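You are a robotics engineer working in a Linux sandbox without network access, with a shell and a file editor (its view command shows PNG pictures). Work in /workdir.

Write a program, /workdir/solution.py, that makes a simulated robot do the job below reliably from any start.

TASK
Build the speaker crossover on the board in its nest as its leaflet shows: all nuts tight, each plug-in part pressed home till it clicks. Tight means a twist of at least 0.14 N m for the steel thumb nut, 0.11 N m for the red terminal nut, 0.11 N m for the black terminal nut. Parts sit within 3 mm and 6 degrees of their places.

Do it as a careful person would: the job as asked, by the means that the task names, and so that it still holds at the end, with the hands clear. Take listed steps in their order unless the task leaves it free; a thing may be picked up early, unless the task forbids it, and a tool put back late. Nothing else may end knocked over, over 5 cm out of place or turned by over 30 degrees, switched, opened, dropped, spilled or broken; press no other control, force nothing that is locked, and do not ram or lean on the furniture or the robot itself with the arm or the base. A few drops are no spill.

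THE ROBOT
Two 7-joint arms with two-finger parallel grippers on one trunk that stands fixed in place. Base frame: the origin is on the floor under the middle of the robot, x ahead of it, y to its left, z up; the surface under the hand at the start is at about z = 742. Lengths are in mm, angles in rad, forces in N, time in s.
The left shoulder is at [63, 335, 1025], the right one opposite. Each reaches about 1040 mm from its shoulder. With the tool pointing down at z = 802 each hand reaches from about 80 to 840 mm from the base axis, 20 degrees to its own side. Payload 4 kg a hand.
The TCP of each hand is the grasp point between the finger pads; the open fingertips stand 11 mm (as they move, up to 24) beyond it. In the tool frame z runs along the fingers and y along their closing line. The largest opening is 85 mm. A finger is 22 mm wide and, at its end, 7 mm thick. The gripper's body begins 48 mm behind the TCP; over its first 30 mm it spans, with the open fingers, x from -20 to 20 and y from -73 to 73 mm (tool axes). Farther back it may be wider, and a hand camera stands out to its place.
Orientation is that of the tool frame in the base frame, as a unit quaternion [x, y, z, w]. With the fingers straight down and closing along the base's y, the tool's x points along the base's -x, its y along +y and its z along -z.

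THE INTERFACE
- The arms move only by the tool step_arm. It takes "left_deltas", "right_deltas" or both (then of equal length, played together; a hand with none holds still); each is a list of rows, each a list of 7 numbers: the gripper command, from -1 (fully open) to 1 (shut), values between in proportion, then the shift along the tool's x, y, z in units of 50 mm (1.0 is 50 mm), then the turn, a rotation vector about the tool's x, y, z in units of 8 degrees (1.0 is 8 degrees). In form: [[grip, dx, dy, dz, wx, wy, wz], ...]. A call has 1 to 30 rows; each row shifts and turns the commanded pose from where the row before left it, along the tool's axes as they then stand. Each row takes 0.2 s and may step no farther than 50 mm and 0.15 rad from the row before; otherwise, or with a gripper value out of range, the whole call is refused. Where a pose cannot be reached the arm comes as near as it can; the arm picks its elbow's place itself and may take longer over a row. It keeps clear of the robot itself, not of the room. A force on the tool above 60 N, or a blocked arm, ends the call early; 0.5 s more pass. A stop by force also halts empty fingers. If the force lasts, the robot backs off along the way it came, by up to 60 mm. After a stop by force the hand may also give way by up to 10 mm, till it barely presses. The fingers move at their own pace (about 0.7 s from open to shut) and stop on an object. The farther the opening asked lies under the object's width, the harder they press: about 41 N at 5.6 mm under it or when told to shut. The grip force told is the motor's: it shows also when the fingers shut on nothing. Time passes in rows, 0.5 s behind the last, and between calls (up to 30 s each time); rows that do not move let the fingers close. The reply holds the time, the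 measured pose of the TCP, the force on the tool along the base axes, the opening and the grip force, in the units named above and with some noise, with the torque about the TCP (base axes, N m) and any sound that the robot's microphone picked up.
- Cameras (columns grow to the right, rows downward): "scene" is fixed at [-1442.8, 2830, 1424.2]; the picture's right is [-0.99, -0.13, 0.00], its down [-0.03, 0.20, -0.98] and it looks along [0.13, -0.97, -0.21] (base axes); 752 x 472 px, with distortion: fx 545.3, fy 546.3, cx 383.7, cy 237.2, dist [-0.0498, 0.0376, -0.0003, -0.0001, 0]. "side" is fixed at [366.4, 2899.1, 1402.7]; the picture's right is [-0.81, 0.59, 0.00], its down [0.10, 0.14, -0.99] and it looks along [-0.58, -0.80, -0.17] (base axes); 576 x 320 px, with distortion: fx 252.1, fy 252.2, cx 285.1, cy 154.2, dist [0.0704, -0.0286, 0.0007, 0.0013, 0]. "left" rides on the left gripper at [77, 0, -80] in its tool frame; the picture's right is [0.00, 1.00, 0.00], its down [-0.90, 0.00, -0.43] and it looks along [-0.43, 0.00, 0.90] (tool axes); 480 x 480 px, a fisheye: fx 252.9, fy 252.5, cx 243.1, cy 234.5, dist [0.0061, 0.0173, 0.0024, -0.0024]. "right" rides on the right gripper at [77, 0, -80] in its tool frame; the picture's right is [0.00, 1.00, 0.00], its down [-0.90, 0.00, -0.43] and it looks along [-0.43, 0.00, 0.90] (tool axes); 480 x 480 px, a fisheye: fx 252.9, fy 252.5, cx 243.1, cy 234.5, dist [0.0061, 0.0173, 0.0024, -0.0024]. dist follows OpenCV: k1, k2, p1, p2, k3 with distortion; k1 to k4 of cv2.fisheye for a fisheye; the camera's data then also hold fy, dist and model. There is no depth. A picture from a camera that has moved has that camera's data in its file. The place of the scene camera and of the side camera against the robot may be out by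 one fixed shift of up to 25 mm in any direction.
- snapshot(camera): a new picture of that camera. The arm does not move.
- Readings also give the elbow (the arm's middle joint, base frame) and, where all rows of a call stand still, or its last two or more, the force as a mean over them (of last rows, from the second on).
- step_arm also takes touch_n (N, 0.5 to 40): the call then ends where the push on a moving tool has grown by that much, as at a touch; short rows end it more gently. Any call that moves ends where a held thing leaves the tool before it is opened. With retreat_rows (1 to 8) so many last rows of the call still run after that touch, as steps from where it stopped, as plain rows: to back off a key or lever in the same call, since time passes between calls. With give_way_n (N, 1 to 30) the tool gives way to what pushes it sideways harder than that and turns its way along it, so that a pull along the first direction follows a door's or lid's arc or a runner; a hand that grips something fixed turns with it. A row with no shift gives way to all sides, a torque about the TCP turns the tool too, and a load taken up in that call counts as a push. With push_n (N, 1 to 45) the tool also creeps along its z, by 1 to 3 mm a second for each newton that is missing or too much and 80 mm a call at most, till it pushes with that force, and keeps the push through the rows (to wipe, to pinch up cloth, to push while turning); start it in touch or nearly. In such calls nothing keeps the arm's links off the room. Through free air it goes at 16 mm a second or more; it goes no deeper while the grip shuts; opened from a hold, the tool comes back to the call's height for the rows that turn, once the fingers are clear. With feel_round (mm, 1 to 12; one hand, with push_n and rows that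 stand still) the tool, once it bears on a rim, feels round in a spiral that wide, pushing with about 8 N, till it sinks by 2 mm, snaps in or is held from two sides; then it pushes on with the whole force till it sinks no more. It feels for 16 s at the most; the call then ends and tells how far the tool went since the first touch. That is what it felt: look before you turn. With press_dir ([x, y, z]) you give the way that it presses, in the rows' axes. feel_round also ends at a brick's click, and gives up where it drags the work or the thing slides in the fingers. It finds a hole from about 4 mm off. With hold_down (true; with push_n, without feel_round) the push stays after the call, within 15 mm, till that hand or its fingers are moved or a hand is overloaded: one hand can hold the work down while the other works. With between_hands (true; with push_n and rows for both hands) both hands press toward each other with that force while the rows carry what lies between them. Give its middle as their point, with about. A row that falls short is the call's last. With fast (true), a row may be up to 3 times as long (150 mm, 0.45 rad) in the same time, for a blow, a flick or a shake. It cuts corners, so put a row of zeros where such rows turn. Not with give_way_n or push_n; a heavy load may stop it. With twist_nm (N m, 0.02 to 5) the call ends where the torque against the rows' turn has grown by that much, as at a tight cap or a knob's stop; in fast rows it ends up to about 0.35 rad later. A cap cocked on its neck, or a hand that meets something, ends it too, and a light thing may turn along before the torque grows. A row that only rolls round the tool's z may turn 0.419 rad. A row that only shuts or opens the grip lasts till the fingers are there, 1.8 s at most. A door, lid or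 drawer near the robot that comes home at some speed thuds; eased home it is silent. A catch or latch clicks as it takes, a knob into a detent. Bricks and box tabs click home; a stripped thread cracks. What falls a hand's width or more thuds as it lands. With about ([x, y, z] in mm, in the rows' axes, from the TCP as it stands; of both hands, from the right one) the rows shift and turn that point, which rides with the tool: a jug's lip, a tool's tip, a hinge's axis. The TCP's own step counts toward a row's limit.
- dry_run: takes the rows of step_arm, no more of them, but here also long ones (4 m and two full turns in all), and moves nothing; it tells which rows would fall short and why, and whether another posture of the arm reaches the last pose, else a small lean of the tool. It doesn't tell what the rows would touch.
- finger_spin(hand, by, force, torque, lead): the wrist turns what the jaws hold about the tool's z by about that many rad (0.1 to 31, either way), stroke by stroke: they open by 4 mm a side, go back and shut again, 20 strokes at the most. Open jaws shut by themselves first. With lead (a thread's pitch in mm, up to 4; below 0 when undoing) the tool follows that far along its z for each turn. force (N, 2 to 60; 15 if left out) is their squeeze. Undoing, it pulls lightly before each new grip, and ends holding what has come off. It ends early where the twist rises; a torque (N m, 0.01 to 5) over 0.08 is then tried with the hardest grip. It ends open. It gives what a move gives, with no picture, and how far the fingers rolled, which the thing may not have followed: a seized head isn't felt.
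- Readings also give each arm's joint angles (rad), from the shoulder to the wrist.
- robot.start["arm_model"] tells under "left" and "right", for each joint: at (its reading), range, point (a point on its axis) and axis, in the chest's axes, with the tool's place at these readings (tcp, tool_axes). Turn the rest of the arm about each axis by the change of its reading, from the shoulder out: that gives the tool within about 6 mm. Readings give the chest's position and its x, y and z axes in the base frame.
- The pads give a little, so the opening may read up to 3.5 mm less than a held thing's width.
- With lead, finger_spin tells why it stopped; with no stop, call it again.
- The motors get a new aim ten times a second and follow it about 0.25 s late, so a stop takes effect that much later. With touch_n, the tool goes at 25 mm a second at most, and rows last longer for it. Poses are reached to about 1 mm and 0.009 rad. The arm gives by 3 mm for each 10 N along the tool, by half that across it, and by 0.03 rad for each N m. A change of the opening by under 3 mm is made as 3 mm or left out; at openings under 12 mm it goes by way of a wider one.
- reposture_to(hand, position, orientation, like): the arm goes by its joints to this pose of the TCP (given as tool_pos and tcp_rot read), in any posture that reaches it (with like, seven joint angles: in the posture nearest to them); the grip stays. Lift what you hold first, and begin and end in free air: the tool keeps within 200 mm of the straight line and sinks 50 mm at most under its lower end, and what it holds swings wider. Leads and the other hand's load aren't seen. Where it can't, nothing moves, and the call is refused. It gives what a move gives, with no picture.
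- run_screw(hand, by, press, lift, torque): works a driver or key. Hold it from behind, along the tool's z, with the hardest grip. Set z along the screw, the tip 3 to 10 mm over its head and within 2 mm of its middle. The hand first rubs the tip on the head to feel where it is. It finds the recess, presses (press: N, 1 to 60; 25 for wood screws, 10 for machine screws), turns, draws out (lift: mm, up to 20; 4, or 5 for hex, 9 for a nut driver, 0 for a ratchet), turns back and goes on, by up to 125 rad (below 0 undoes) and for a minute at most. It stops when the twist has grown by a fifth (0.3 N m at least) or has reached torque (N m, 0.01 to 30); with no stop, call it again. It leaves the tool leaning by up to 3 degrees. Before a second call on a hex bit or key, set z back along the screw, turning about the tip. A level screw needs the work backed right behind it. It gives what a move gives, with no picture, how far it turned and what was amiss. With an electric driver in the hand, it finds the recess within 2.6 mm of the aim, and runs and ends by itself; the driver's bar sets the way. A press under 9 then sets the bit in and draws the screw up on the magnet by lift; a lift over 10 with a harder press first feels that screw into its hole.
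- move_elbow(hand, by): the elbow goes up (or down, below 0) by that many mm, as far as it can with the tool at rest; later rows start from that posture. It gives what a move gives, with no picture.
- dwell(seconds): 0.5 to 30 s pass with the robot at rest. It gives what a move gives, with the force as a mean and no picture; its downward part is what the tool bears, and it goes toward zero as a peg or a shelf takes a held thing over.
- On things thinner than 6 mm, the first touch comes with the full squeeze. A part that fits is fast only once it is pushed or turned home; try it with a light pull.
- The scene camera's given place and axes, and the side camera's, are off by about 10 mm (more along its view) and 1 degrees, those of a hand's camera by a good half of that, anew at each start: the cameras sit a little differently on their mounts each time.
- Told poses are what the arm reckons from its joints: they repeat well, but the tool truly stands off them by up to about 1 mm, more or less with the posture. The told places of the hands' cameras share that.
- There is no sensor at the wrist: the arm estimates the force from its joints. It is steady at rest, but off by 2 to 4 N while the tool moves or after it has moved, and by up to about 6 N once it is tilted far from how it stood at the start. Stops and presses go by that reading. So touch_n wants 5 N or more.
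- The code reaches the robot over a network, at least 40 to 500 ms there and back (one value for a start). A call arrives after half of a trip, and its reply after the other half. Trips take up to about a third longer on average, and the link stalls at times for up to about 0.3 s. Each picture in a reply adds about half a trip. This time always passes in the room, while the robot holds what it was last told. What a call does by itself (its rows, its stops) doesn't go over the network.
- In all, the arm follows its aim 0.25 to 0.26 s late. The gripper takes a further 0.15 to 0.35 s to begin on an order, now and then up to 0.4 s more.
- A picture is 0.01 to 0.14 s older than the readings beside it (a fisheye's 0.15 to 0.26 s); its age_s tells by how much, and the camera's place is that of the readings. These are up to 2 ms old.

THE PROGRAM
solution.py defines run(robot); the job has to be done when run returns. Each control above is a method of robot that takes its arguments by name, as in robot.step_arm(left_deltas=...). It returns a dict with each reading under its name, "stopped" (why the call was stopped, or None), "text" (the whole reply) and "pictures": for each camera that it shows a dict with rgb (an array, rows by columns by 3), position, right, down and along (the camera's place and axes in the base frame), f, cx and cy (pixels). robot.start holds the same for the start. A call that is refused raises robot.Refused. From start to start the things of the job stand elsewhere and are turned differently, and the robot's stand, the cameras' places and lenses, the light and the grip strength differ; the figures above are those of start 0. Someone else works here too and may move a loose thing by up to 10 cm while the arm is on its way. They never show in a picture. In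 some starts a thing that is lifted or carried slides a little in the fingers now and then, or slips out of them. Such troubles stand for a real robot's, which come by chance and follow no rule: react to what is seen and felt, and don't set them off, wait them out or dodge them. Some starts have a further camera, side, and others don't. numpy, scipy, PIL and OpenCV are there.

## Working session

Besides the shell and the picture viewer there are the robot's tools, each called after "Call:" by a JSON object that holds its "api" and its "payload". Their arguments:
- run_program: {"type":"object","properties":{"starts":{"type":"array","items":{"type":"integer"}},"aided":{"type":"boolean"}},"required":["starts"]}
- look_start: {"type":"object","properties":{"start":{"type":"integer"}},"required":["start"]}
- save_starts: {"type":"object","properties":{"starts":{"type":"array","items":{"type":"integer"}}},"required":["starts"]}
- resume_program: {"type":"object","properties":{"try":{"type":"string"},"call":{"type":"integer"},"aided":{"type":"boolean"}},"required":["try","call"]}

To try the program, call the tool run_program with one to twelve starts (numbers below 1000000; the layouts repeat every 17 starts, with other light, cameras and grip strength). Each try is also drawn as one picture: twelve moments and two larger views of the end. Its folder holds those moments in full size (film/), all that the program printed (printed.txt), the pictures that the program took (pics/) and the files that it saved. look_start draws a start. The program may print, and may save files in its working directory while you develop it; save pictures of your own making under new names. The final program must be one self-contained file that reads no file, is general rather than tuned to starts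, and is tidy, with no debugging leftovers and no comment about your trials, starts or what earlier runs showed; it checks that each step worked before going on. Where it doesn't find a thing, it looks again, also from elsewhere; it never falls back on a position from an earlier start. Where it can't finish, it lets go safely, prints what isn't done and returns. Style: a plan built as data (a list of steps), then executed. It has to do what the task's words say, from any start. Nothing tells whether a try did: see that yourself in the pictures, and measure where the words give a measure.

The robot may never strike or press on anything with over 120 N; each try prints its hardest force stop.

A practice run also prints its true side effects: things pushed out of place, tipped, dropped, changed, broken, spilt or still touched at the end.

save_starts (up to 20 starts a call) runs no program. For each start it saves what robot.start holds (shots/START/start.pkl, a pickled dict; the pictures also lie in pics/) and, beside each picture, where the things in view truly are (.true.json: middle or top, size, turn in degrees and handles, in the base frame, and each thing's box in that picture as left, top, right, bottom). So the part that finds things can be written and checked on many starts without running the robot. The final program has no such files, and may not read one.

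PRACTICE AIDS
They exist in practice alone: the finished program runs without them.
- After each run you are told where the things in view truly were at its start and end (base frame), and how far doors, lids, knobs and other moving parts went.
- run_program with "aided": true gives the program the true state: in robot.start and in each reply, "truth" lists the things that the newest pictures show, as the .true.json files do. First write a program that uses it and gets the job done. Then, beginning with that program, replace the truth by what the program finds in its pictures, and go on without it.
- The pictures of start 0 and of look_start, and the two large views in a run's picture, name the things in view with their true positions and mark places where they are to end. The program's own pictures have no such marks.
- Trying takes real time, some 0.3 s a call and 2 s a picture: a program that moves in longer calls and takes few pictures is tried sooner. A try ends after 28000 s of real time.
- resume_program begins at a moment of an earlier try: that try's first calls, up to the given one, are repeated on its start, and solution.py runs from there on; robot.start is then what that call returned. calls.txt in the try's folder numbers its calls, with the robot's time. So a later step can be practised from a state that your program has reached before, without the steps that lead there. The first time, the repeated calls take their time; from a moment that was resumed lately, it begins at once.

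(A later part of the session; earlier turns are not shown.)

Call:
{"api": "run_program", "payload": {"starts": [221,238,255,272,289,306,323,340,357,374,391,408], "aided": true}}

```text
start 221: the program ran to its end; ended at 282 s after 34 calls; force stops 0; side effects: none; picture: runs/010_start221/film.png
truly, at the start (base frame, mm): large copper coil middle [528.0, -178.0, 755.0], turned -149.0 degrees; white clamp disc middle [746.0, -265.0, 746.0], turned 53.0 degrees; medium copper coil middle [373.0, -458.0, 751.0], turned -56.0 degrees; white clamp disc middle [589.0, -258.0, 746.0], turned -65.0 degrees; small copper coil middle [718.0, -324.0, 751.0], turned -131.0 degrees; white clamp disc middle [648.0, -134.0, 746.0], turned 146.0 degrees; red terminal nut middle [405.0, -826.0, 749.0], turned -164.0 degrees; black terminal nut middle [438.0, -474.0, 749.0], turned 111.0 degrees; steel thumb nut middle [707.0, -484.0, 749.0], turned -105.0 degrees; steel thumb nut middle [338.0, -203.0, 747.0], turned 85.0 degrees; steel thumb nut middle [644.0, -211.0, 749.0], turned -107.0 degrees; red capacitor middle [492.0, -769.0, 753.0], turned 136.0 degrees; yellow capacitor middle [370.0, -763.0, 749.0], turned -121.0 degrees; blue capacitor middle [713.0, -568.0, 749.0], turned 95.0 degrees; blue capacitor middle [641.0, -690.0, 749.0], turned -133.0 degrees; white resistor middle [425.0, -293.0, 746.0], turned -168.0 degrees
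truly, at the end (base frame, mm): large copper coil middle [528.0, -178.0, 755.0], turned -149.0 degrees; white clamp disc middle [746.0, -265.0, 746.0], turned 53.0 degrees; medium copper coil middle [373.0, -458.0, 751.0], turned -56.0 degrees; white clamp disc middle [589.0, -258.0, 746.0], turned -65.0 degrees; small copper coil middle [718.0, -324.0, 751.0], turned -131.0 degrees; white clamp disc middle [648.0, -134.0, 746.0], turned 146.0 degrees; red terminal nut middle [405.0, -826.0, 749.0], turned -164.0 degrees; black terminal nut middle [506.0, -363.0, 781.0], turned 105.0 degrees; steel thumb nut middle [707.0, -484.0, 749.0], turned -105.0 degrees; steel thumb nut middle [338.0, -203.0, 747.0], turned 85.0 degrees; steel thumb nut middle [644.0, -211.0, 749.0], turned -107.0 degrees; red capacitor middle [492.0, -769.0, 753.0], turned 136.0 degrees; yellow capacitor middle [370.0, -763.0, 749.0], turned -121.0 degrees; blue capacitor middle [713.0, -568.0, 749.0], turned 95.0 degrees; blue capacitor middle [641.0, -690.0, 749.0], turned -133.0 degrees; white resistor middle [425.0, -293.0, 746.0], turned -168.0 degrees

start 238: the program ran to its end; ended at 342 s after 68 calls; force stops 0; side effects: none; picture: runs/010_start238/film.png
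truly, at the start (base frame, mm): large copper coil middle [528.0, -178.0, 755.0], turned -149.0 degrees; white clamp disc middle [746.0, -265.0, 746.0], turned 53.0 degrees; medium copper coil middle [373.0, -458.0, 751.0], turned -56.0 degrees; white clamp disc middle [589.0, -258.0, 746.0], turned -65.0 degrees; small copper coil middle [718.0, -324.0, 751.0], turned -131.0 degrees; white clamp disc middle [648.0, -134.0, 746.0], turned 146.0 degrees; red terminal nut middle [405.0, -826.0, 749.0], turned -164.0 degrees; black terminal nut middle [438.0, -474.0, 749.0], turned 111.0 degrees; steel thumb nut middle [707.0, -484.0, 749.0], turned -105.0 degrees; steel thumb nut middle [338.0, -203.0, 747.0], turned 85.0 degrees; steel thumb nut middle [644.0, -211.0, 749.0], turned -107.0 degrees; red capacitor middle [492.0, -769.0, 753.0], turned 136.0 degrees; yellow capacitor middle [370.0, -763.0, 749.0], turned -121.0 degrees; blue capacitor middle [713.0, -568.0, 749.0], turned 95.0 degrees; blue capacitor middle [641.0, -690.0, 749.0], turned -133.0 degrees; white resistor middle [425.0, -293.0, 746.0], turned -168.0 degrees
truly, at the end (base frame, mm): large copper coil middle [528.0, -178.0, 755.0], turned -149.0 degrees; white clamp disc middle [746.0, -265.0, 746.0], turned 53.0 degrees; medium copper coil middle [373.0, -458.0, 751.0], turned -56.0 degrees; white clamp disc middle [616.0, -515.0, 782.0], turned -106.0 degrees; small copper coil middle [615.0, -515.0, 769.0], turned -135.0 degrees; white clamp disc middle [648.0, -134.0, 746.0], turned 146.0 degrees; black terminal nut middle [438.0, -474.0, 749.0], turned 111.0 degrees; steel thumb nut middle [707.0, -484.0, 749.0], turned -105.0 degrees; steel thumb nut middle [338.0, -203.0, 747.0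], turned 85.0 degrees; steel thumb nut middle [616.0, -515.0, 793.0], turned -120.0 degrees; red capacitor middle [492.0, -769.0, 753.0], turned 136.0 degrees; yellow capacitor middle [370.0, -763.0, 749.0], turned -121.0 degrees; blue capacitor middle [713.0, -568.0, 749.0], turned 95.0 degrees; blue capacitor middle [641.0, -690.0, 749.0], turned -133.0 degrees; white resistor middle [425.0, -293.0, 746.0], turned -168.0 degrees; white resistor middle [565.0, -726.0, 748.0], turned -144.0 degrees

start 255: the program crashed; ended at 63 s after 32 calls; force stops 0; side effects: xo blue1 is still touched; picture: runs/010_start255/film.png
truly, at the start (base frame, mm): large copper coil middle [528.0, -178.0, 755.0], turned -149.0 degrees; white clamp disc middle [746.0, -264.0, 746.0], turned 53.0 degrees; medium copper coil middle [373.0, -458.0, 751.0], turned -56.0 degrees; white clamp disc middle [589.0, -258.0, 746.0], turned -65.0 degrees; small copper coil middle [718.0, -324.0, 751.0], turned -131.0 degrees; white clamp disc middle [648.0, -133.0, 746.0], turned 146.0 degrees; red terminal nut middle [405.0, -826.0, 749.0], turned -164.0 degrees; black terminal nut middle [439.0, -474.0, 749.0], turned 111.0 degrees; steel thumb nut middle [707.0, -483.0, 749.0], turned -105.0 degrees; steel thumb nut middle [338.0, -203.0, 747.0], turned 85.0 degrees; steel thumb nut middle [644.0, -211.0, 749.0], turned -107.0 degrees; red capacitor middle [492.0, -768.0, 753.0], turned 136.0 degrees; yellow capacitor middle [371.0, -763.0, 749.0], turned -121.0 degrees; blue capacitor middle [713.0, -568.0, 749.0], turned 95.0 degrees; blue capacitor middle [641.0, -690.0, 749.0], turned -133.0 degrees; white resistor middle [425.0, -293.0, 746.0], turned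 -168.0 degrees
truly, at the end (base frame, mm): large copper coil middle [528.0, -178.0, 755.0], turned -149.0 degrees; white clamp disc middle [746.0, -264.0, 746.0], turned 53.0 degrees; medium copper coil middle [373.0, -458.0, 751.0], turned -56.0 degrees; white clamp disc middle [589.0, -258.0, 746.0], turned -65.0 degrees; small copper coil middle [718.0, -324.0, 751.0], turned -131.0 degrees; white clamp disc middle [648.0, -133.0, 746.0], turned 146.0 degrees; red terminal nut middle [405.0, -826.0, 749.0], turned -164.0 degrees; black terminal nut middle [439.0, -474.0, 749.0], turned 111.0 degrees; steel thumb nut middle [707.0, -483.0, 749.0], turned -105.0 degrees; steel thumb nut middle [338.0, -203.0, 747.0], turned 85.0 degrees; steel thumb nut middle [644.0, -211.0, 749.0], turned -107.0 degrees; red capacitor middle [492.0, -768.0, 753.0], turned 136.0 degrees; yellow capacitor middle [371.0, -763.0, 749.0], turned -121.0 degrees; blue capacitor middle [713.0, -568.0, 749.0], turned 95.0 degrees; blue capacitor middle [310.0, -355.0, 845.0], turned -133.0 degrees; white resistor middle [425.0, -293.0, 746.0], turned -168.0 degrees
Traceback (most recent call last):
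  File "solution.py", line 980, in run
    if k==3: plug(*b,(0,0,0),'rows')
             ~~~~^^^^^^^^^^^^^^^^^^^
  File "solution.py", line 956, in plug
    hold=fetch(part,name); tool=over(step,hold,off,flip); snap(name); H=lambda: round(arm.tool[2,3]-tool[2,3],1)
  File "solution.py", line 936, in fetch
    go(m.put,m.hold,part); must(arm.slide(lifted(m.put.tool,10),20)); snap(name); arm.slide(lifted(m.put.tool,0.5),2,touch_n=6); arm.jaws(m.hold.opening); snap(name)
    ~~^^^^^^^^^^^^^^^^^^^
  File "solution.py", line 930, in go
    must(arm.swing(v.hover,v.joints)); note('dq',np.round(arm.joints-v.joints,2))
         ~~~~~~~~~^^^^^^^^^^^^^^^^^^
  File "solution.py", line 658, in swing
    self.reply = self.robot.reposture_to(hand="right", position=goal[:3, 3].tolist(), like=joints.tolist(),
                 ~~~~~~~~~~~~~~~~~~~~~~~^^^^^^^^^^^^^^^^^^^^^^^^^^^^^^^^^^^^^^^^^^^^^^^^^^^^^^^^^^^^^^^^^^^
  File "/workdir/dev/rec.py", line 8, in call
    r=getattr(s.robot,name)(**kw); s.log.append((name,kw,r)); n=len(s.log)-1
Refused: it found no way there; nothing moved

start 272: the program crashed; ended at 51 s after 31 calls; force stops 0; side effects: xo blue0 is still touched; picture: runs/010_start272/film.png
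truly, at the start (base frame, mm): large copper coil middle [528.0, -178.0, 755.0], turned -149.0 degrees; white clamp disc middle [746.0, -264.0, 746.0], turned 53.0 degrees; medium copper coil middle [373.0, -458.0, 751.0], turned -56.0 degrees; white clamp disc middle [589.0, -258.0, 746.0], turned -65.0 degrees; small copper coil middle [718.0, -324.0, 751.0], turned -131.0 degrees; white clamp disc middle [648.0, -133.0, 746.0], turned 146.0 degrees; red terminal nut middle [405.0, -826.0, 749.0], turned -164.0 degrees; black terminal nut middle [439.0, -474.0, 749.0], turned 111.0 degrees; steel thumb nut middle [707.0, -483.0, 749.0], turned -105.0 degrees; steel thumb nut middle [338.0, -203.0, 747.0], turned 85.0 degrees; steel thumb nut middle [644.0, -211.0, 749.0], turned -107.0 degrees; red capacitor middle [492.0, -768.0, 753.0], turned 136.0 degrees; yellow capacitor middle [371.0, -763.0, 749.0], turned -121.0 degrees; blue capacitor middle [713.0, -568.0, 749.0], turned 95.0 degrees; blue capacitor middle [641.0, -690.0, 749.0], turned -133.0 degrees; white resistor middle [425.0, -293.0, 746.0], turned -168.0 degrees
truly, at the end (base frame, mm): large copper coil middle [528.0, -178.0, 755.0], turned -149.0 degrees; white clamp disc middle [746.0, -264.0, 746.0], turned 53.0 degrees; medium copper coil middle [373.0, -458.0, 751.0], turned -56.0 degrees; white clamp disc middle [589.0, -258.0, 746.0], turned -65.0 degrees; small copper coil middle [718.0, -324.0, 751.0], turned -131.0 degrees; white clamp disc middle [648.0, -133.0, 746.0], turned 146.0 degrees; black terminal nut middle [439.0, -474.0, 749.0], turned 111.0 degrees; steel thumb nut middle [707.0, -483.0, 749.0], turned -105.0 degrees; steel thumb nut middle [338.0, -203.0, 747.0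], turned 85.0 degrees; steel thumb nut middle [644.0, -211.0, 749.0], turned -107.0 degrees; red capacitor middle [492.0, -768.0, 753.0], turned 136.0 degrees; yellow capacitor middle [371.0, -763.0, 749.0], turned -121.0 degrees; blue capacitor middle [310.0, -535.0, 838.0], turned 95.0 degrees; blue capacitor middle [641.0, -690.0, 749.0], turned -133.0 degrees; white resistor middle [425.0, -293.0, 746.0], turned -168.0 degrees; white resistor middle [566.0, -726.0, 748.0], turned -144.0 degrees
Traceback (most recent call last):
  File "solution.py", line 981, in run
    if k==4: plug(P[13],PLAN[11],'blue',(0,0,0),flip=1)
             ~~~~^^^^^^^^^^^^^^^^^^^^^^^^^^^^^^^^^^^^^^
  File "solution.py", line 956, in plug
    hold=fetch(part,name); tool=over(step,hold,off,flip); snap(name); H=lambda: round(arm.tool[2,3]-tool[2,3],1)
  File "solution.py", line 936, in fetch
    go(m.put,m.hold,part); must(arm.slide(lifted(m.put.tool,10),20)); snap(name); arm.slide(lifted(m.put.tool,0.5),2,touch_n=6); arm.jaws(m.hold.opening); snap(name)
    ~~^^^^^^^^^^^^^^^^^^^
  File "solution.py", line 930, in go
    must(arm.swing(v.hover,v.joints)); note('dq',np.round(arm.joints-v.joints,2))
         ~~~~~~~~~^^^^^^^^^^^^^^^^^^
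  File "solution.py", line 658, in swing
    self.reply = self.robot.reposture_to(hand="right", position=goal[:3, 3].tolist(), like=joints.tolist(),
                 ~~~~~~~~~~~~~~~~~~~~~~~^^^^^^^^^^^^^^^^^^^^^^^^^^^^^^^^^^^^^^^^^^^^^^^^^^^^^^^^^^^^^^^^^^^
  File "/workdir/dev/rec.py", line 8, in call
    r=getattr(s.robot,name)(**kw); s.log.append((name,kw,r)); n=len(s.log)-1
Refused: it found no way there; nothing moved

start 289: the program ran to its end; ended at 135 s after 65 calls; force stops 0; side effects: none; picture: runs/010_start289/film.png
truly, at the start (base frame, mm): large copper coil middle [528.0, -178.0, 755.0], turned -149.0 degrees; white clamp disc middle [746.0, -264.0, 746.0], turned 53.0 degrees; medium copper coil middle [373.0, -458.0, 751.0], turned -56.0 degrees; white clamp disc middle [589.0, -258.0, 746.0], turned -65.0 degrees; small copper coil middle [718.0, -324.0, 751.0], turned -131.0 degrees; white clamp disc middle [648.0, -133.0, 746.0], turned 146.0 degrees; red terminal nut middle [405.0, -826.0, 749.0], turned -164.0 degrees; black terminal nut middle [439.0, -474.0, 749.0], turned 111.0 degrees; steel thumb nut middle [707.0, -483.0, 749.0], turned -105.0 degrees; steel thumb nut middle [338.0, -203.0, 747.0], turned 85.0 degrees; steel thumb nut middle [644.0, -211.0, 749.0], turned -107.0 degrees; red capacitor middle [492.0, -768.0, 753.0], turned 136.0 degrees; yellow capacitor middle [371.0, -763.0, 749.0], turned -121.0 degrees; blue capacitor middle [713.0, -568.0, 749.0], turned 95.0 degrees; blue capacitor middle [641.0, -690.0, 749.0], turned -133.0 degrees; white resistor middle [425.0, -293.0, 746.0], turned -168.0 degrees
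truly, at the end (base frame, mm): large copper coil middle [528.0, -178.0, 755.0], turned -149.0 degrees; white clamp disc middle [746.0, -264.0, 746.0], turned 53.0 degrees; medium copper coil middle [373.0, -458.0, 751.0], turned -56.0 degrees; white clamp disc middle [589.0, -258.0, 746.0], turned -65.0 degrees; small copper coil middle [718.0, -324.0, 751.0], turned -131.0 degrees; white clamp disc middle [648.0, -133.0, 746.0], turned 146.0 degrees; black terminal nut middle [439.0, -474.0, 749.0], turned 111.0 degrees; steel thumb nut middle [707.0, -483.0, 749.0], turned -105.0 degrees; steel thumb nut middle [338.0, -203.0, 747.0], turned 85.0 degrees; steel thumb nut middle [644.0, -211.0, 749.0], turned -107.0 degrees; red capacitor middle [492.0, -768.0, 753.0], turned 136.0 degrees; yellow capacitor middle [371.0, -763.0, 749.0], turned -121.0 degrees; blue capacitor middle [713.0, -568.0, 749.0], turned 95.0 degrees; blue capacitor middle [712.0, -643.0, 749.0], turned -139.0 degrees; white resistor middle [425.0, -293.0, 746.0], turned -168.0 degrees; white resistor middle [566.0, -726.0, 748.0], turned -144.0 degrees
trouble stopped

start 306: the program crashed; ended at 62 s after 32 calls; force stops 0; side effects: xo blue1 is still touched; picture: runs/010_start306/film.png
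truly, at the start (base frame, mm): large copper coil middle [528.0, -178.0, 755.0], turned -149.0 degrees; white clamp disc middle [746.0, -265.0, 746.0], turned 53.0 degrees; medium copper coil middle [373.0, -458.0, 751.0], turned -56.0 degrees; white clamp disc middle [589.0, -258.0, 746.0], turned -65.0 degrees; small copper coil middle [718.0, -324.0, 751.0], turned -131.0 degrees; white clamp disc middle [648.0, -134.0, 746.0], turned 146.0 degrees; red terminal nut middle [405.0, -826.0, 749.0], turned -164.0 degrees; black terminal nut middle [438.0, -474.0, 749.0], turned 111.0 degrees; steel thumb nut middle [707.0, -484.0, 749.0], turned -105.0 degrees; steel thumb nut middle [338.0, -203.0, 747.0], turned 85.0 degrees; steel thumb nut middle [644.0, -211.0, 749.0], turned -107.0 degrees; red capacitor middle [492.0, -769.0, 753.0], turned 136.0 degrees; yellow capacitor middle [370.0, -763.0, 749.0], turned -121.0 degrees; blue capacitor middle [713.0, -568.0, 749.0], turned 95.0 degrees; blue capacitor middle [641.0, -690.0, 749.0], turned -133.0 degrees; white resistor middle [425.0, -293.0, 746.0], turned -168.0 degrees
truly, at the end (base frame, mm): large copper coil middle [528.0, -178.0, 755.0], turned -149.0 degrees; white clamp disc middle [746.0, -265.0, 746.0], turned 53.0 degrees; medium copper coil middle [373.0, -458.0, 751.0], turned -56.0 degrees; white clamp disc middle [589.0, -258.0, 746.0], turned -65.0 degrees; small copper coil middle [718.0, -324.0, 751.0], turned -131.0 degrees; white clamp disc middle [648.0, -134.0, 746.0], turned 146.0 degrees; red terminal nut middle [405.0, -826.0, 749.0], turned -164.0 degrees; black terminal nut middle [438.0, -474.0, 749.0], turned 111.0 degrees; steel thumb nut middle [707.0, -484.0, 749.0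], turned -105.0 degrees; steel thumb nut middle [338.0, -203.0, 747.0], turned 85.0 degrees; steel thumb nut middle [644.0, -211.0, 749.0], turned -107.0 degrees; red capacitor middle [492.0, -769.0, 753.0], turned 136.0 degrees; yellow capacitor middle [370.0, -763.0, 749.0], turned -121.0 degrees; blue capacitor middle [713.0, -568.0, 749.0], turned 95.0 degrees; blue capacitor middle [310.0, -355.0, 846.0], turned -133.0 degrees; white resistor middle [425.0, -293.0, 746.0], turned -168.0 degrees
Traceback (most recent call last):
  File "solution.py", line 983, in run
    if k==6: plug(*b,(0,1.8,0))
             ~~~~^^^^^^^^^^^^^^
  File "solution.py", line 956, in plug
    hold=fetch(part,name); tool=over(step,hold,off,flip); snap(name); H=lambda: round(arm.tool[2,3]-tool[2,3],1)
  File "solution.py", line 936, in fetch
    go(m.put,m.hold,part); must(arm.slide(lifted(m.put.tool,10),20)); snap(name); arm.slide(lifted(m.put.tool,0.5),2,touch_n=6); arm.jaws(m.hold.opening); snap(name)
    ~~^^^^^^^^^^^^^^^^^^^
  File "solution.py", line 930, in go
    must(arm.swing(v.hover,v.joints)); note('dq',np.round(arm.joints-v.joints,2))
         ~~~~~~~~~^^^^^^^^^^^^^^^^^^
  File "solution.py", line 658, in swing
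    self.reply = self.robot.reposture_to(hand="right", position=goal[:3, 3].tolist(), like=joints.tolist(),
                 ~~~~~~~~~~~~~~~~~~~~~~~^^^^^^^^^^^^^^^^^^^^^^^^^^^^^^^^^^^^^^^^^^^^^^^^^^^^^^^^^^^^^^^^^^^
  File "/workdir/dev/rec.py", line 8, in call
    r=getattr(s.robot,name)(**kw); s.log.append((name,kw,r)); n=len(s.log)-1
Refused: it found no way there; nothing moved

start 323: the program crashed; ended at 66 s after 32 calls; force stops 0; side effects: xo blue1 is still touched; picture: runs/010_start323/film.png
truly, at the start (base frame, mm): large copper coil middle [528.0, -178.0, 755.0], turned -149.0 degrees; white clamp disc middle [746.0, -265.0, 746.0], turned 53.0 degrees; medium copper coil middle [373.0, -458.0, 751.0], turned -56.0 degrees; white clamp disc middle [589.0, -258.0, 746.0], turned -65.0 degrees; small copper coil middle [718.0, -324.0, 751.0], turned -131.0 degrees; white clamp disc middle [648.0, -134.0, 746.0], turned 146.0 degrees; red terminal nut middle [405.0, -826.0, 749.0], turned -164.0 degrees; black terminal nut middle [438.0, -474.0, 749.0], turned 111.0 degrees; steel thumb nut middle [707.0, -484.0, 749.0], turned -105.0 degrees; steel thumb nut middle [338.0, -203.0, 747.0], turned 85.0 degrees; steel thumb nut middle [644.0, -211.0, 749.0], turned -107.0 degrees; red capacitor middle [492.0, -769.0, 753.0], turned 136.0 degrees; yellow capacitor middle [370.0, -763.0, 749.0], turned -121.0 degrees; blue capacitor middle [713.0, -568.0, 749.0], turned 95.0 degrees; blue capacitor middle [641.0, -690.0, 749.0], turned -133.0 degrees; white resistor middle [425.0, -293.0, 746.0], turned -168.0 degrees
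truly, at the end (base frame, mm): large copper coil middle [528.0, -178.0, 755.0], turned -149.0 degrees; white clamp disc middle [746.0, -265.0, 746.0], turned 53.0 degrees; medium copper coil middle [373.0, -458.0, 751.0], turned -56.0 degrees; white clamp disc middle [589.0, -258.0, 746.0], turned -65.0 degrees; small copper coil middle [718.0, -324.0, 751.0], turned -131.0 degrees; white clamp disc middle [648.0, -134.0, 746.0], turned 146.0 degrees; red terminal nut middle [405.0, -826.0, 749.0], turned -164.0 degrees; black terminal nut middle [438.0, -474.0, 749.0], turned 111.0 degrees; steel thumb nut middle [707.0, -484.0, 749.0], turned -105.0 degrees; steel thumb nut middle [338.0, -203.0, 747.0], turned 85.0 degrees; steel thumb nut middle [644.0, -211.0, 749.0], turned -107.0 degrees; red capacitor middle [492.0, -769.0, 753.0], turned 136.0 degrees; yellow capacitor middle [370.0, -763.0, 749.0], turned -121.0 degrees; blue capacitor middle [713.0, -568.0, 749.0], turned 95.0 degrees; blue capacitor middle [310.0, -355.0, 846.0], turned -133.0 degrees; white resistor middle [425.0, -293.0, 746.0], turned -168.0 degrees
Traceback (most recent call last):
  File "solution.py", line 984, in run
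    if k==7: plug(*b,(3,3,0),'feel')
             ~~~~^^^^^^^^^^^^^^^^^^^
  File "solution.py", line 956, in plug
    hold=fetch(part,name); tool=over(step,hold,off,flip); snap(name); H=lambda: round(arm.tool[2,3]-tool[2,3],1)
  File "solution.py", line 936, in fetch
    go(m.put,m.hold,part); must(arm.slide(lifted(m.put.tool,10),20)); snap(name); arm.slide(lifted(m.put.tool,0.5),2,touch_n=6); arm.jaws(m.hold.opening); snap(name)
    ~~^^^^^^^^^^^^^^^^^^^
  File "solution.py", line 930, in go
    must(arm.swing(v.hover,v.joints)); note('dq',np.round(arm.joints-v.joints,2))
         ~~~~~~~~~^^^^^^^^^^^^^^^^^^
  File "solution.py", line 658, in swing
    self.reply = self.robot.reposture_to(hand="right", position=goal[:3, 3].tolist(), like=joints.tolist(),
                 ~~~~~~~~~~~~~~~~~~~~~~~^^^^^^^^^^^^^^^^^^^^^^^^^^^^^^^^^^^^^^^^^^^^^^^^^^^^^^^^^^^^^^^^^^^
  File "/workdir/dev/rec.py", line 8, in call
    r=getattr(s.robot,name)(**kw); s.log.append((name,kw,r)); n=len(s.log)-1
Refused: it found no way there; nothing moved

start 340: the program crashed; ended at 56 s after 32 calls; force stops 0; side effects: xo blue1 is still touched; picture: runs/010_start340/film.png
truly, at the start (base frame, mm): large copper coil middle [528.0, -178.0, 755.0], turned -149.0 degrees; white clamp disc middle [746.0, -264.0, 746.0], turned 53.0 degrees; medium copper coil middle [373.0, -458.0, 751.0], turned -56.0 degrees; white clamp disc middle [589.0, -258.0, 746.0], turned -65.0 degrees; small copper coil middle [718.0, -324.0, 751.0], turned -131.0 degrees; white clamp disc middle [648.0, -133.0, 746.0], turned 146.0 degrees; red terminal nut middle [405.0, -826.0, 749.0], turned -164.0 degrees; black terminal nut middle [439.0, -474.0, 749.0], turned 111.0 degrees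; steel thumb nut middle [707.0, -483.0, 749.0], turned -105.0 degrees; steel thumb nut middle [338.0, -203.0, 747.0], turned 85.0 degrees; steel thumb nut middle [644.0, -211.0, 749.0], turned -107.0 degrees; red capacitor middle [492.0, -768.0, 753.0], turned 136.0 degrees; yellow capacitor middle [371.0, -763.0, 749.0], turned -121.0 degrees; blue capacitor middle [713.0, -568.0, 749.0], turned 95.0 degrees; blue capacitor middle [641.0, -690.0, 749.0], turned -133.0 degrees; white resistor middle [425.0, -293.0, 746.0], turned -168.0 degrees
truly, at the end (base frame, mm): large copper coil middle [528.0, -178.0, 755.0], turned -149.0 degrees; white clamp disc middle [746.0, -264.0, 746.0], turned 53.0 degrees; medium copper coil middle [373.0, -458.0, 751.0], turned -56.0 degrees; white clamp disc middle [589.0, -258.0, 746.0], turned -65.0 degrees; small copper coil middle [718.0, -324.0, 751.0], turned -131.0 degrees; white clamp disc middle [648.0, -133.0, 746.0], turned 146.0 degrees; black terminal nut middle [439.0, -474.0, 749.0], turned 111.0 degrees; steel thumb nut middle [707.0, -483.0, 749.0], turned -105.0 degrees; steel thumb nut middle [338.0, -203.0, 747.0], turned 85.0 degrees; steel thumb nut middle [644.0, -211.0, 749.0], turned -107.0 degrees; red capacitor middle [492.0, -768.0, 753.0], turned 136.0 degrees; yellow capacitor middle [371.0, -763.0, 749.0], turned -121.0 degrees; blue capacitor middle [713.0, -568.0, 749.0], turned 95.0 degrees; blue capacitor middle [311.0, -356.0, 846.0], turned -133.0 degrees; white resistor middle [425.0, -293.0, 746.0], turned -168.0 degrees; white resistor middle [566.0, -726.0, 748.0], turned -144.0 degrees
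Traceback (most recent call last):
  File "solution.py", line 985, in run
    if k==8: plug(*b,(0,0,7))
             ~~~~^^^^^^^^^^^^
  File "solution.py", line 956, in plug
    hold=fetch(part,name); tool=over(step,hold,off,flip); snap(name); H=lambda: round(arm.tool[2,3]-tool[2,3],1)
  File "solution.py", line 936, in fetch
    go(m.put,m.hold,part); must(arm.slide(lifted(m.put.tool,10),20)); snap(name); arm.slide(lifted(m.put.tool,0.5),2,touch_n=6); arm.jaws(m.hold.opening); snap(name)
    ~~^^^^^^^^^^^^^^^^^^^
  File "solution.py", line 930, in go
    must(arm.swing(v.hover,v.joints)); note('dq',np.round(arm.joints-v.joints,2))
         ~~~~~~~~~^^^^^^^^^^^^^^^^^^
  File "solution.py", line 658, in swing
    self.reply = self.robot.reposture_to(hand="right", position=goal[:3, 3].tolist(), like=joints.tolist(),
                 ~~~~~~~~~~~~~~~~~~~~~~~^^^^^^^^^^^^^^^^^^^^^^^^^^^^^^^^^^^^^^^^^^^^^^^^^^^^^^^^^^^^^^^^^^^
  File "/workdir/dev/rec.py", line 8, in call
    r=getattr(s.robot,name)(**kw); s.log.append((name,kw,r)); n=len(s.log)-1
Refused: it found no way there; nothing moved

start 357: the program ran to its end; ended at 78 s after 45 calls; force stops 0; side effects: none; picture: runs/010_start357/film.png
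truly, at the start (base frame, mm): large copper coil middle [528.0, -178.0, 755.0], turned -149.0 degrees; white clamp disc middle [746.0, -265.0, 746.0], turned 53.0 degrees; medium copper coil middle [373.0, -458.0, 751.0], turned -56.0 degrees; white clamp disc middle [589.0, -258.0, 746.0], turned -65.0 degrees; small copper coil middle [718.0, -324.0, 751.0], turned -131.0 degrees; white clamp disc middle [648.0, -134.0, 746.0], turned 146.0 degrees; red terminal nut middle [405.0, -826.0, 749.0], turned -164.0 degrees; black terminal nut middle [438.0, -474.0, 749.0], turned 111.0 degrees; steel thumb nut middle [707.0, -484.0, 749.0], turned -105.0 degrees; steel thumb nut middle [338.0, -203.0, 747.0], turned 85.0 degrees; steel thumb nut middle [644.0, -211.0, 749.0], turned -107.0 degrees; red capacitor middle [492.0, -769.0, 753.0], turned 136.0 degrees; yellow capacitor middle [370.0, -763.0, 749.0], turned -121.0 degrees; blue capacitor middle [713.0, -568.0, 749.0], turned 95.0 degrees; blue capacitor middle [641.0, -690.0, 749.0], turned -133.0 degrees; white resistor middle [425.0, -293.0, 746.0], turned -168.0 degrees
truly, at the end (base frame, mm): large copper coil middle [528.0, -178.0, 755.0], turned -149.0 degrees; white clamp disc middle [746.0, -265.0, 746.0], turned 53.0 degrees; medium copper coil middle [373.0, -458.0, 751.0], turned -56.0 degrees; white clamp disc middle [589.0, -258.0, 746.0], turned -65.0 degrees; small copper coil middle [718.0, -324.0, 751.0], turned -131.0 degrees; white clamp disc middle [648.0, -134.0, 746.0], turned 146.0 degrees; red terminal nut middle [405.0, -826.0, 749.0], turned -164.0 degrees; black terminal nut middle [438.0, -474.0, 749.0], turned 111.0 degrees; steel thumb nut middle [707.0, -484.0, 749.0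], turned -105.0 degrees; steel thumb nut middle [338.0, -203.0, 747.0], turned 85.0 degrees; steel thumb nut middle [644.0, -211.0, 749.0], turned -107.0 degrees; red capacitor middle [492.0, -769.0, 753.0], turned 136.0 degrees; yellow capacitor middle [370.0, -763.0, 749.0], turned -121.0 degrees; blue capacitor middle [713.0, -568.0, 749.0], turned 95.0 degrees; blue capacitor middle [641.0, -690.0, 749.0], turned -133.0 degrees; white resistor middle [506.0, -433.0, 777.0], turned -90.0 degrees
trouble stopped

start 374: the program ran to its end; ended at 113 s after 65 calls; force stops 0; side effects: none; picture: runs/010_start374/film.png
truly, at the start (base frame, mm): large copper coil middle [528.0, -178.0, 755.0], turned -149.0 degrees; white clamp disc middle [746.0, -264.0, 746.0], turned 53.0 degrees; medium copper coil middle [373.0, -458.0, 751.0], turned -56.0 degrees; white clamp disc middle [589.0, -258.0, 746.0], turned -65.0 degrees; small copper coil middle [718.0, -324.0, 751.0], turned -131.0 degrees; white clamp disc middle [648.0, -133.0, 746.0], turned 146.0 degrees; red terminal nut middle [405.0, -826.0, 749.0], turned -164.0 degrees; black terminal nut middle [439.0, -474.0, 749.0], turned 111.0 degrees; steel thumb nut middle [707.0, -483.0, 749.0], turned -105.0 degrees; steel thumb nut middle [338.0, -203.0, 747.0], turned 85.0 degrees; steel thumb nut middle [644.0, -211.0, 749.0], turned -107.0 degrees; red capacitor middle [492.0, -768.0, 753.0], turned 136.0 degrees; yellow capacitor middle [371.0, -763.0, 749.0], turned -121.0 degrees; blue capacitor middle [713.0, -568.0, 749.0], turned 95.0 degrees; blue capacitor middle [641.0, -690.0, 749.0], turned -133.0 degrees; white resistor middle [425.0, -293.0, 746.0], turned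 -168.0 degrees
truly, at the end (base frame, mm): large copper coil middle [528.0, -178.0, 755.0], turned -149.0 degrees; white clamp disc middle [746.0, -264.0, 746.0], turned 53.0 degrees; medium copper coil middle [373.0, -458.0, 751.0], turned -56.0 degrees; white clamp disc middle [589.0, -258.0, 746.0], turned -65.0 degrees; small copper coil middle [718.0, -324.0, 751.0], turned -131.0 degrees; white clamp disc middle [648.0, -133.0, 746.0], turned 146.0 degrees; black terminal nut middle [439.0, -474.0, 749.0], turned 111.0 degrees; steel thumb nut middle [707.0, -483.0, 749.0], turned -105.0 degrees; steel thumb nut middle [338.0, -203.0, 747.0], turned 85.0 degrees; steel thumb nut middle [644.0, -211.0, 749.0], turned -107.0 degrees; red capacitor middle [555.0, -343.0, 775.0], turned -90.0 degrees; yellow capacitor middle [371.0, -763.0, 749.0], turned -121.0 degrees; blue capacitor middle [713.0, -568.0, 749.0], turned 95.0 degrees; blue capacitor middle [641.0, -690.0, 749.0], turned -133.0 degrees; white resistor middle [425.0, -293.0, 746.0], turned -168.0 degrees; white resistor middle [566.0, -726.0, 748.0], turned -144.0 degrees
trouble stopped

start 391: the program ran to its end; ended at 151 s after 64 calls; force stops 0; side effects: none; picture: runs/010_start391/film.png
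truly, at the start (base frame, mm): large copper coil middle [528.0, -178.0, 755.0], turned -149.0 degrees; white clamp disc middle [746.0, -265.0, 746.0], turned 53.0 degrees; medium copper coil middle [373.0, -458.0, 751.0], turned -56.0 degrees; white clamp disc middle [589.0, -258.0, 746.0], turned -65.0 degrees; small copper coil middle [718.0, -324.0, 751.0], turned -131.0 degrees; white clamp disc middle [648.0, -134.0, 746.0], turned 146.0 degrees; red terminal nut middle [405.0, -826.0, 749.0], turned -164.0 degrees; black terminal nut middle [438.0, -474.0, 749.0], turned 111.0 degrees; steel thumb nut middle [707.0, -484.0, 749.0], turned -105.0 degrees; steel thumb nut middle [338.0, -203.0, 747.0], turned 85.0 degrees; steel thumb nut middle [644.0, -211.0, 749.0], turned -107.0 degrees; red capacitor middle [492.0, -769.0, 753.0], turned 136.0 degrees; yellow capacitor middle [370.0, -763.0, 749.0], turned -121.0 degrees; blue capacitor middle [713.0, -568.0, 749.0], turned 95.0 degrees; blue capacitor middle [641.0, -690.0, 749.0], turned -133.0 degrees; white resistor middle [425.0, -293.0, 746.0], turned -168.0 degrees
truly, at the end (base frame, mm): large copper coil middle [528.0, -178.0, 755.0], turned -149.0 degrees; white clamp disc middle [746.0, -265.0, 746.0], turned 53.0 degrees; medium copper coil middle [373.0, -458.0, 751.0], turned -56.0 degrees; white clamp disc middle [589.0, -258.0, 746.0], turned -65.0 degrees; small copper coil middle [718.0, -324.0, 751.0], turned -131.0 degrees; white clamp disc middle [648.0, -134.0, 746.0], turned 146.0 degrees; black terminal nut middle [438.0, -474.0, 749.0], turned 111.0 degrees; steel thumb nut middle [707.0, -484.0, 749.0], turned -105.0 degrees; steel thumb nut middle [338.0, -203.0, 747.0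], turned 85.0 degrees; steel thumb nut middle [644.0, -211.0, 749.0], turned -107.0 degrees; red capacitor middle [492.0, -769.0, 753.0], turned 136.0 degrees; yellow capacitor middle [555.0, -408.0, 773.0], turned -90.0 degrees; blue capacitor middle [713.0, -568.0, 749.0], turned 95.0 degrees; blue capacitor middle [641.0, -690.0, 749.0], turned -133.0 degrees; white resistor middle [425.0, -293.0, 746.0], turned -168.0 degrees; white resistor middle [565.0, -726.0, 748.0], turned -144.0 degrees
trouble stopped

start 408: the program ran to its end; ended at 258 s after 36 calls; force stops 0; side effects: none; picture: runs/010_start408/film.png
truly, at the start (base frame, mm): large copper coil middle [528.0, -178.0, 755.0], turned -149.0 degrees; white clamp disc middle [746.0, -265.0, 746.0], turned 53.0 degrees; medium copper coil middle [373.0, -458.0, 751.0], turned -56.0 degrees; white clamp disc middle [589.0, -258.0, 746.0], turned -65.0 degrees; small copper coil middle [718.0, -324.0, 751.0], turned -131.0 degrees; white clamp disc middle [648.0, -134.0, 746.0], turned 146.0 degrees; red terminal nut middle [405.0, -826.0, 749.0], turned -164.0 degrees; black terminal nut middle [438.0, -474.0, 749.0], turned 111.0 degrees; steel thumb nut middle [707.0, -484.0, 749.0], turned -105.0 degrees; steel thumb nut middle [338.0, -203.0, 747.0], turned 85.0 degrees; steel thumb nut middle [644.0, -211.0, 749.0], turned -107.0 degrees; red capacitor middle [492.0, -769.0, 753.0], turned 136.0 degrees; yellow capacitor middle [370.0, -763.0, 749.0], turned -121.0 degrees; blue capacitor middle [713.0, -568.0, 749.0], turned 95.0 degrees; blue capacitor middle [641.0, -690.0, 749.0], turned -133.0 degrees; white resistor middle [425.0, -293.0, 746.0], turned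 -168.0 degrees
truly, at the end (base frame, mm): large copper coil middle [528.0, -178.0, 755.0], turned -149.0 degrees; white clamp disc middle [746.0, -265.0, 746.0], turned 53.0 degrees; medium copper coil middle [373.0, -458.0, 751.0], turned -56.0 degrees; white clamp disc middle [589.0, -258.0, 746.0], turned -65.0 degrees; small copper coil middle [718.0, -324.0, 751.0], turned -131.0 degrees; white clamp disc middle [648.0, -134.0, 746.0], turned 146.0 degrees; red terminal nut middle [529.0, -337.0, 770.0], turned 161.0 degrees; black terminal nut middle [506.0, -363.0, 781.0], turned 107.0 degrees; steel thumb nut middle [707.0, -484.0, 749.0], turned -105.0 degrees; steel thumb nut middle [338.0, -203.0, 747.0], turned 85.0 degrees; steel thumb nut middle [644.0, -211.0, 749.0], turned -107.0 degrees; red capacitor middle [492.0, -769.0, 753.0], turned 136.0 degrees; yellow capacitor middle [370.0, -763.0, 749.0], turned -121.0 degrees; blue capacitor middle [713.0, -568.0, 749.0], turned 95.0 degrees; blue capacitor middle [641.0, -690.0, 749.0], turned -133.0 degrees; white resistor middle [425.0, -293.0, 746.0], turned -168.0 degrees
```

```bash
cd /workdir; cat > dev/tr.sh <<'EOF'
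#!/bin/bash
# tr.sh run [from] [to]: compact trace
grep -v "snapshot$" /workdir/runs/$1/trace.txt | grep -v "step_arm {'n': 2} " | sed -n "${2:-1},${3:-999}p" | sed "s/step_arm //; s/reposture_to {}/REPOST/; s/stopped in row/row/; s/ (right hand)//; s/the force on the tool changed by as much as was asked.*now l\?/TOUCH/; s/too=//; s/con=/F/; s/'//g; s/, /,/g" | cut -c1-${4:-170}
EOF
chmod +x dev/tr.sh; dev/tr.sh 010_start374 1 80; echo; dev/tr.sh 010_start221 14 50
```

```text
#1 t4.8 {left_deltas: 15} [444.2,-553.1,1039.8] F[0.2,0.2,-0.5] wid=85.1 gri=0.0  
#2 t7.8 {n: 1} [444.2,-553.1,1039.8] F[0.4,0.3,-0.7] wid=56.3 gri=0.0  
#3 t18.6 REPOST [498.7,-761.7,858.7] F[-1.2,0.2,0.5] wid=56.1 gri=0.1  
   dq [-0.    0.   -0.01  0.    0.    0.   -0.01]
   red capacitor [492.0,-768.0,753.0] 136.0 90 [40.0,22.0,30.0]
#6 t21.0 {n: 4} [499.2,-761.6,781.2] F[-2.5,-0.6,0.1] wid=56.3 gri=0.1  
#7 t22.2 {n: 3} [499.1,-761.4,768.2] F[-2.5,-0.5,0.2] wid=56.1 gri=0.1  
#8 t24.0 {n: 1} [499.4,-761.4,769.2] F[-2.8,-0.7,-0.1] wid=40.0 gri=36.7  
   red capacitor [492.0,-769.0,753.0] 136.0 90 [40.0,22.0,30.0]
#11 t26.6 {n: 5} [498.6,-761.9,859.4] F[-1.8,-0.9,-2.1] wid=40.0 gri=36.5  
#12 t39.8 REPOST [303.1,-369.3,854.6] F[0.7,-0.9,-0.9] wid=40.0 gri=36.6  
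   dq [ 0.01  0.01  0.01 -0.    0.    0.01  0.01]
#13 t41.3 {n: 4} [303.3,-369.7,775.0] F[0.3,-1.4,-1.0] wid=40.0 gri=36.9  
   red capacitor [310.0,-355.0,765.0] 156.0 0 [40.0,22.0,30.0]
#16 t43.9 {n: 5,touch_n: 6} [303.4,-369.1,765.4] F[1.1,-1.4,-0.9] wid=40.0 gri=36.6  
#17 t45.0 {n: 1} [303.4,-369.1,765.4] F[1.1,-1.3,-0.7] wid=55.7 gri=0.0  
   red capacitor [310.0,-354.0,755.0] 156.0 0 [40.0,22.0,30.0]
#20 t47.6 {n: 5} [303.2,-369.4,855.0] F[-1.7,-2.4,-1.2] wid=55.7 gri=0.0  
#21 t50.2 {n: 1} [303.2,-369.4,854.9] F[-1.4,-2.5,-1.1] wid=55.7 gri=0.0  
#22 t53.8 REPOST [480.4,-394.5,960.3] F[-0.2,-1.6,-0.2] wid=55.7 gri=0.1  
#23 t56.0 REPOST [311.3,-351.6,863.4] F[1.2,0.1,-0.3] wid=55.7 gri=0.0  
   dq [ 0.01 -0.    0.02  0.   -0.01 -0.01  0.01]
   red capacitor [310.0,-354.0,755.0] 156.0 0 [40.0,22.0,30.0]
#26 t58.4 {n: 4} [311.0,-351.1,781.0] F[0.7,-1.3,0.6] wid=55.7 gri=0.0  
#27 t59.6 {n: 3} [311.5,-351.8,769.2] F[-0.4,0.5,1.1] wid=55.7 gri=0.0  
#28 t61.4 {n: 1} [311.4,-351.9,769.3] F[-0.3,0.4,1.3] wid=40.0 gri=36.7  
   red capacitor [310.0,-355.0,755.0] 156.0 0 [40.0,22.0,30.0]
#31 t64.2 {n: 5} [311.3,-351.4,863.7] F[0.2,-0.9,-0.7] wid=40.0 gri=36.1  
#32 t66.5 REPOST [311.2,-531.1,863.1] F[-0.3,-0.5,-0.4] wid=40.0 gri=37.0  
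   dq [ 0.01 -0.    0.01  0.   -0.01 -0.01  0.01]
#33 t68.0 {n: 5} [311.4,-531.3,779.1] F[-1.3,-2.4,-0.6] wid=40.0 gri=36.8  
   red capacitor [310.0,-534.0,765.0] 156.0 0 [40.0,22.0,30.0]
#36 t70.6 {n: 5,touch_n: 6} [311.5,-531.4,769.6] F[-1.1,-1.5,-1.3] wid=40.0 gri=36.6  
#37 t71.8 {n: 1} [311.5,-531.4,769.7] F[-1.0,-1.5,-0.9] wid=55.7 gri=0.1  
   red capacitor [310.0,-534.0,755.0] 156.0 0 [40.0,22.0,30.0]
#40 t74.4 {n: 5} [311.3,-530.1,864.0] F[-0.1,-0.7,-1.0] wid=55.7 gri=0.0  
#41 t75.5 {n: 1} [311.5,-530.3,863.8] F[-0.1,-0.7,-0.8] wid=37.6 gri=0.1  
#42 t82.7 REPOST [310.2,-535.5,864.0] F[0.6,-1.1,-0.1] wid=37.6 gri=0.0  
   dq [ 0.   -0.    0.    0.   -0.   -0.    0.01]
   red capacitor [310.0,-534.0,755.0] 156.0 0 [40.0,22.0,30.0]
#45 t85.2 {n: 4} [309.5,-534.6,785.2] F[0.3,0.3,-0.3] wid=37.6 gri=0.1  
#46 t86.5 {n: 4} [310.2,-535.2,772.6] F[0.9,0.2,0.4] wid=37.6 gri=0.0  
#47 t87.7 {n: 1} [310.2,-535.2,772.6] F[0.8,0.1,0.4] wid=22.0 gri=37.3  
   red capacitor [310.0,-535.0,755.0] 156.0 0 [40.0,22.0,30.0]
#50 t90.3 {n: 5} [310.1,-534.9,864.9] F[1.1,-0.9,-0.3] wid=22.0 gri=37.1  
#51 t94.8 REPOST [554.2,-342.9,863.8] F[-0.4,-1.7,-0.8] wid=22.0 gri=37.0  
   dq [-0.01  0.   -0.02 -0.    0.02  0.   -0.02]
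#52 t96.2 {n: 4} [554.2,-343.0,801.4] F[0.0,-0.4,0.1] wid=22.0 gri=36.3  
   red capacitor [554.0,-343.0,784.0] -90.0 0 [40.0,22.0,30.0]
#55 t100.7 {n: 15,touch_n: 6} [553.9,-342.9,794.3] F[-1.2,-2.4,-0.9] wid=22.0 gri=36.1 row 15: TOUCH 
   touch at 1.2
   red capacitor [554.0,-343.0,776.0] -90.0 0 [40.0,22.0,30.0]
#58 t103.4 {n: 6,push_n: 10} [554.4,-342.9,794.2] F[-4.2,-2.3,10.0] wid=22.0 gri=37.0  
   pressed 10 1.1
#59 t105.2 {n: 6,push_n: 20} [554.4,-342.9,794.1] F[-7.2,-2.6,19.4] wid=22.0 gri=36.5  
   pressed 20 1.0
#60 t106.9 {n: 6,push_n: 30} [554.7,-343.0,793.9] F[-10.7,-2.7,30.4] wid=22.0 gri=37.2  
   pressed 30 0.8
#61 t108.7 {n: 6,push_n: 45} [554.5,-342.7,792.9] F[-14.0,-1.3,45.1] wid=22.0 gri=36.8  {heard: snap}
   pressed 45 -0.2
   red capacitor [555.0,-343.0,775.0] -90.0 0 [40.0,22.0,30.0]
#64 t111.8 {n: 1} [554.6,-343.2,792.8] F[-1.2,-1.5,-1.2] wid=30.8 gri=0.1  
   free -0.3

#14 t34.0 {n: 13,touch_n: 6} [505.7,-363.1,811.1] F[1.5,0.2,1.3] wid=19.5 gri=37.6 row 10: TOUCH 
   touch 5.890154359093344
#15 t96.8 finger_spin {by: 25,force: 20,torque: 0.2,lead: 1.0} [505.8,-362.6,808.7] F[0.6,-0.5,0.3] wid=29.6 gri=0.0  {fingers rolled: 16.406,strokes: 6}
   -40.240906686979635 [0.01,0.25,0.02]
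#16 t168.5 finger_spin {by: 25,force: 20,torque: 0.2,lead: 1.0} [505.8,-363.2,806.4] F[0.3,-0.1,-1.0] wid=29.6 gri=0.1  {fingers rolled: 15.708,strokes: 6}
   -40.49475224286571 [0.2,0.0,-0.1]
#17 t207.3 finger_spin {by: 25,force: 20,torque: 0.2,lead: 1.0} [506.1,-363.1,806.4] F[0.1,-0.2,0.6] wid=29.6 gri=0.0 the twist at the wrist rose to the torque asked for 
   58.055184250534396 [0.15,0.05,0.14]
   black terminal nut [506.0,-364.0,781.0] 107.0 0 [20.0,20.0,18.0]
#20 t221.7 finger_spin {by: 1,force: 20,torque: 0.3,lead: 1.0} [505.7,-363.7,806.6] F[-0.3,1.9,-1.3] wid=30.4 gri=0.0 the twist at the wrist rose to the torque asked for 
   43.58354534975248 [-0.12,-0.07,-0.09]
   black terminal nut [506.0,-363.0,781.0] 107.0 0 [20.0,20.0,18.0]
#23 t232.2 finger_spin {by: 1,force: 20,torque: 0.4,lead: 1.0} [506.2,-362.7,806.6] F[0.8,2.1,0.7] wid=29.2 gri=0.1  {fingers rolled: 0.995,strokes: 1}
   -13.89463557210068 [-0.11,0.29,-0.25]
   black terminal nut [506.0,-363.0,781.0] 105.0 0 [20.0,20.0,18.0]
#26 t249.0 finger_spin {by: 1,force: 20,torque: 0.55,lead: 1.0} [506.6,-362.7,806.5] F[1.6,0.2,-0.3] wid=29.6 gri=0.0  {fingers rolled: 0.995,strokes: 1}
   -26.237793456997746 [0.11,0.16,-0.2]
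   black terminal nut [506.0,-363.0,781.0] 105.0 0 [20.0,20.0,18.0]
#29 t264.8 finger_spin {by: 1,force: 20,torque: 0.7,lead: 1.0} [506.7,-362.8,806.8] F[1.0,0.7,0.3] wid=30.0 gri=0.1  {fingers rolled: 0.995,strokes: 1}
   -28.487872637327218 [0.03,0.19,-0.19]
   black terminal nut [506.0,-363.0,781.0] 105.0 0 [20.0,20.0,18.0]
#32 t280.1 finger_spin {by: 1,force: 20,torque: 0.9,lead: 1.0} [507.0,-363.0,806.6] F[2.1,0.3,0.8] wid=30.0 gri=0.1  {fingers rolled: 0.995,strokes: 1}
   -30.740564032425176 [0.2,0.22,-0.14]
   black terminal nut [506.0,-363.0,781.0] 105.0 0 [20.0,20.0,18.0]
```

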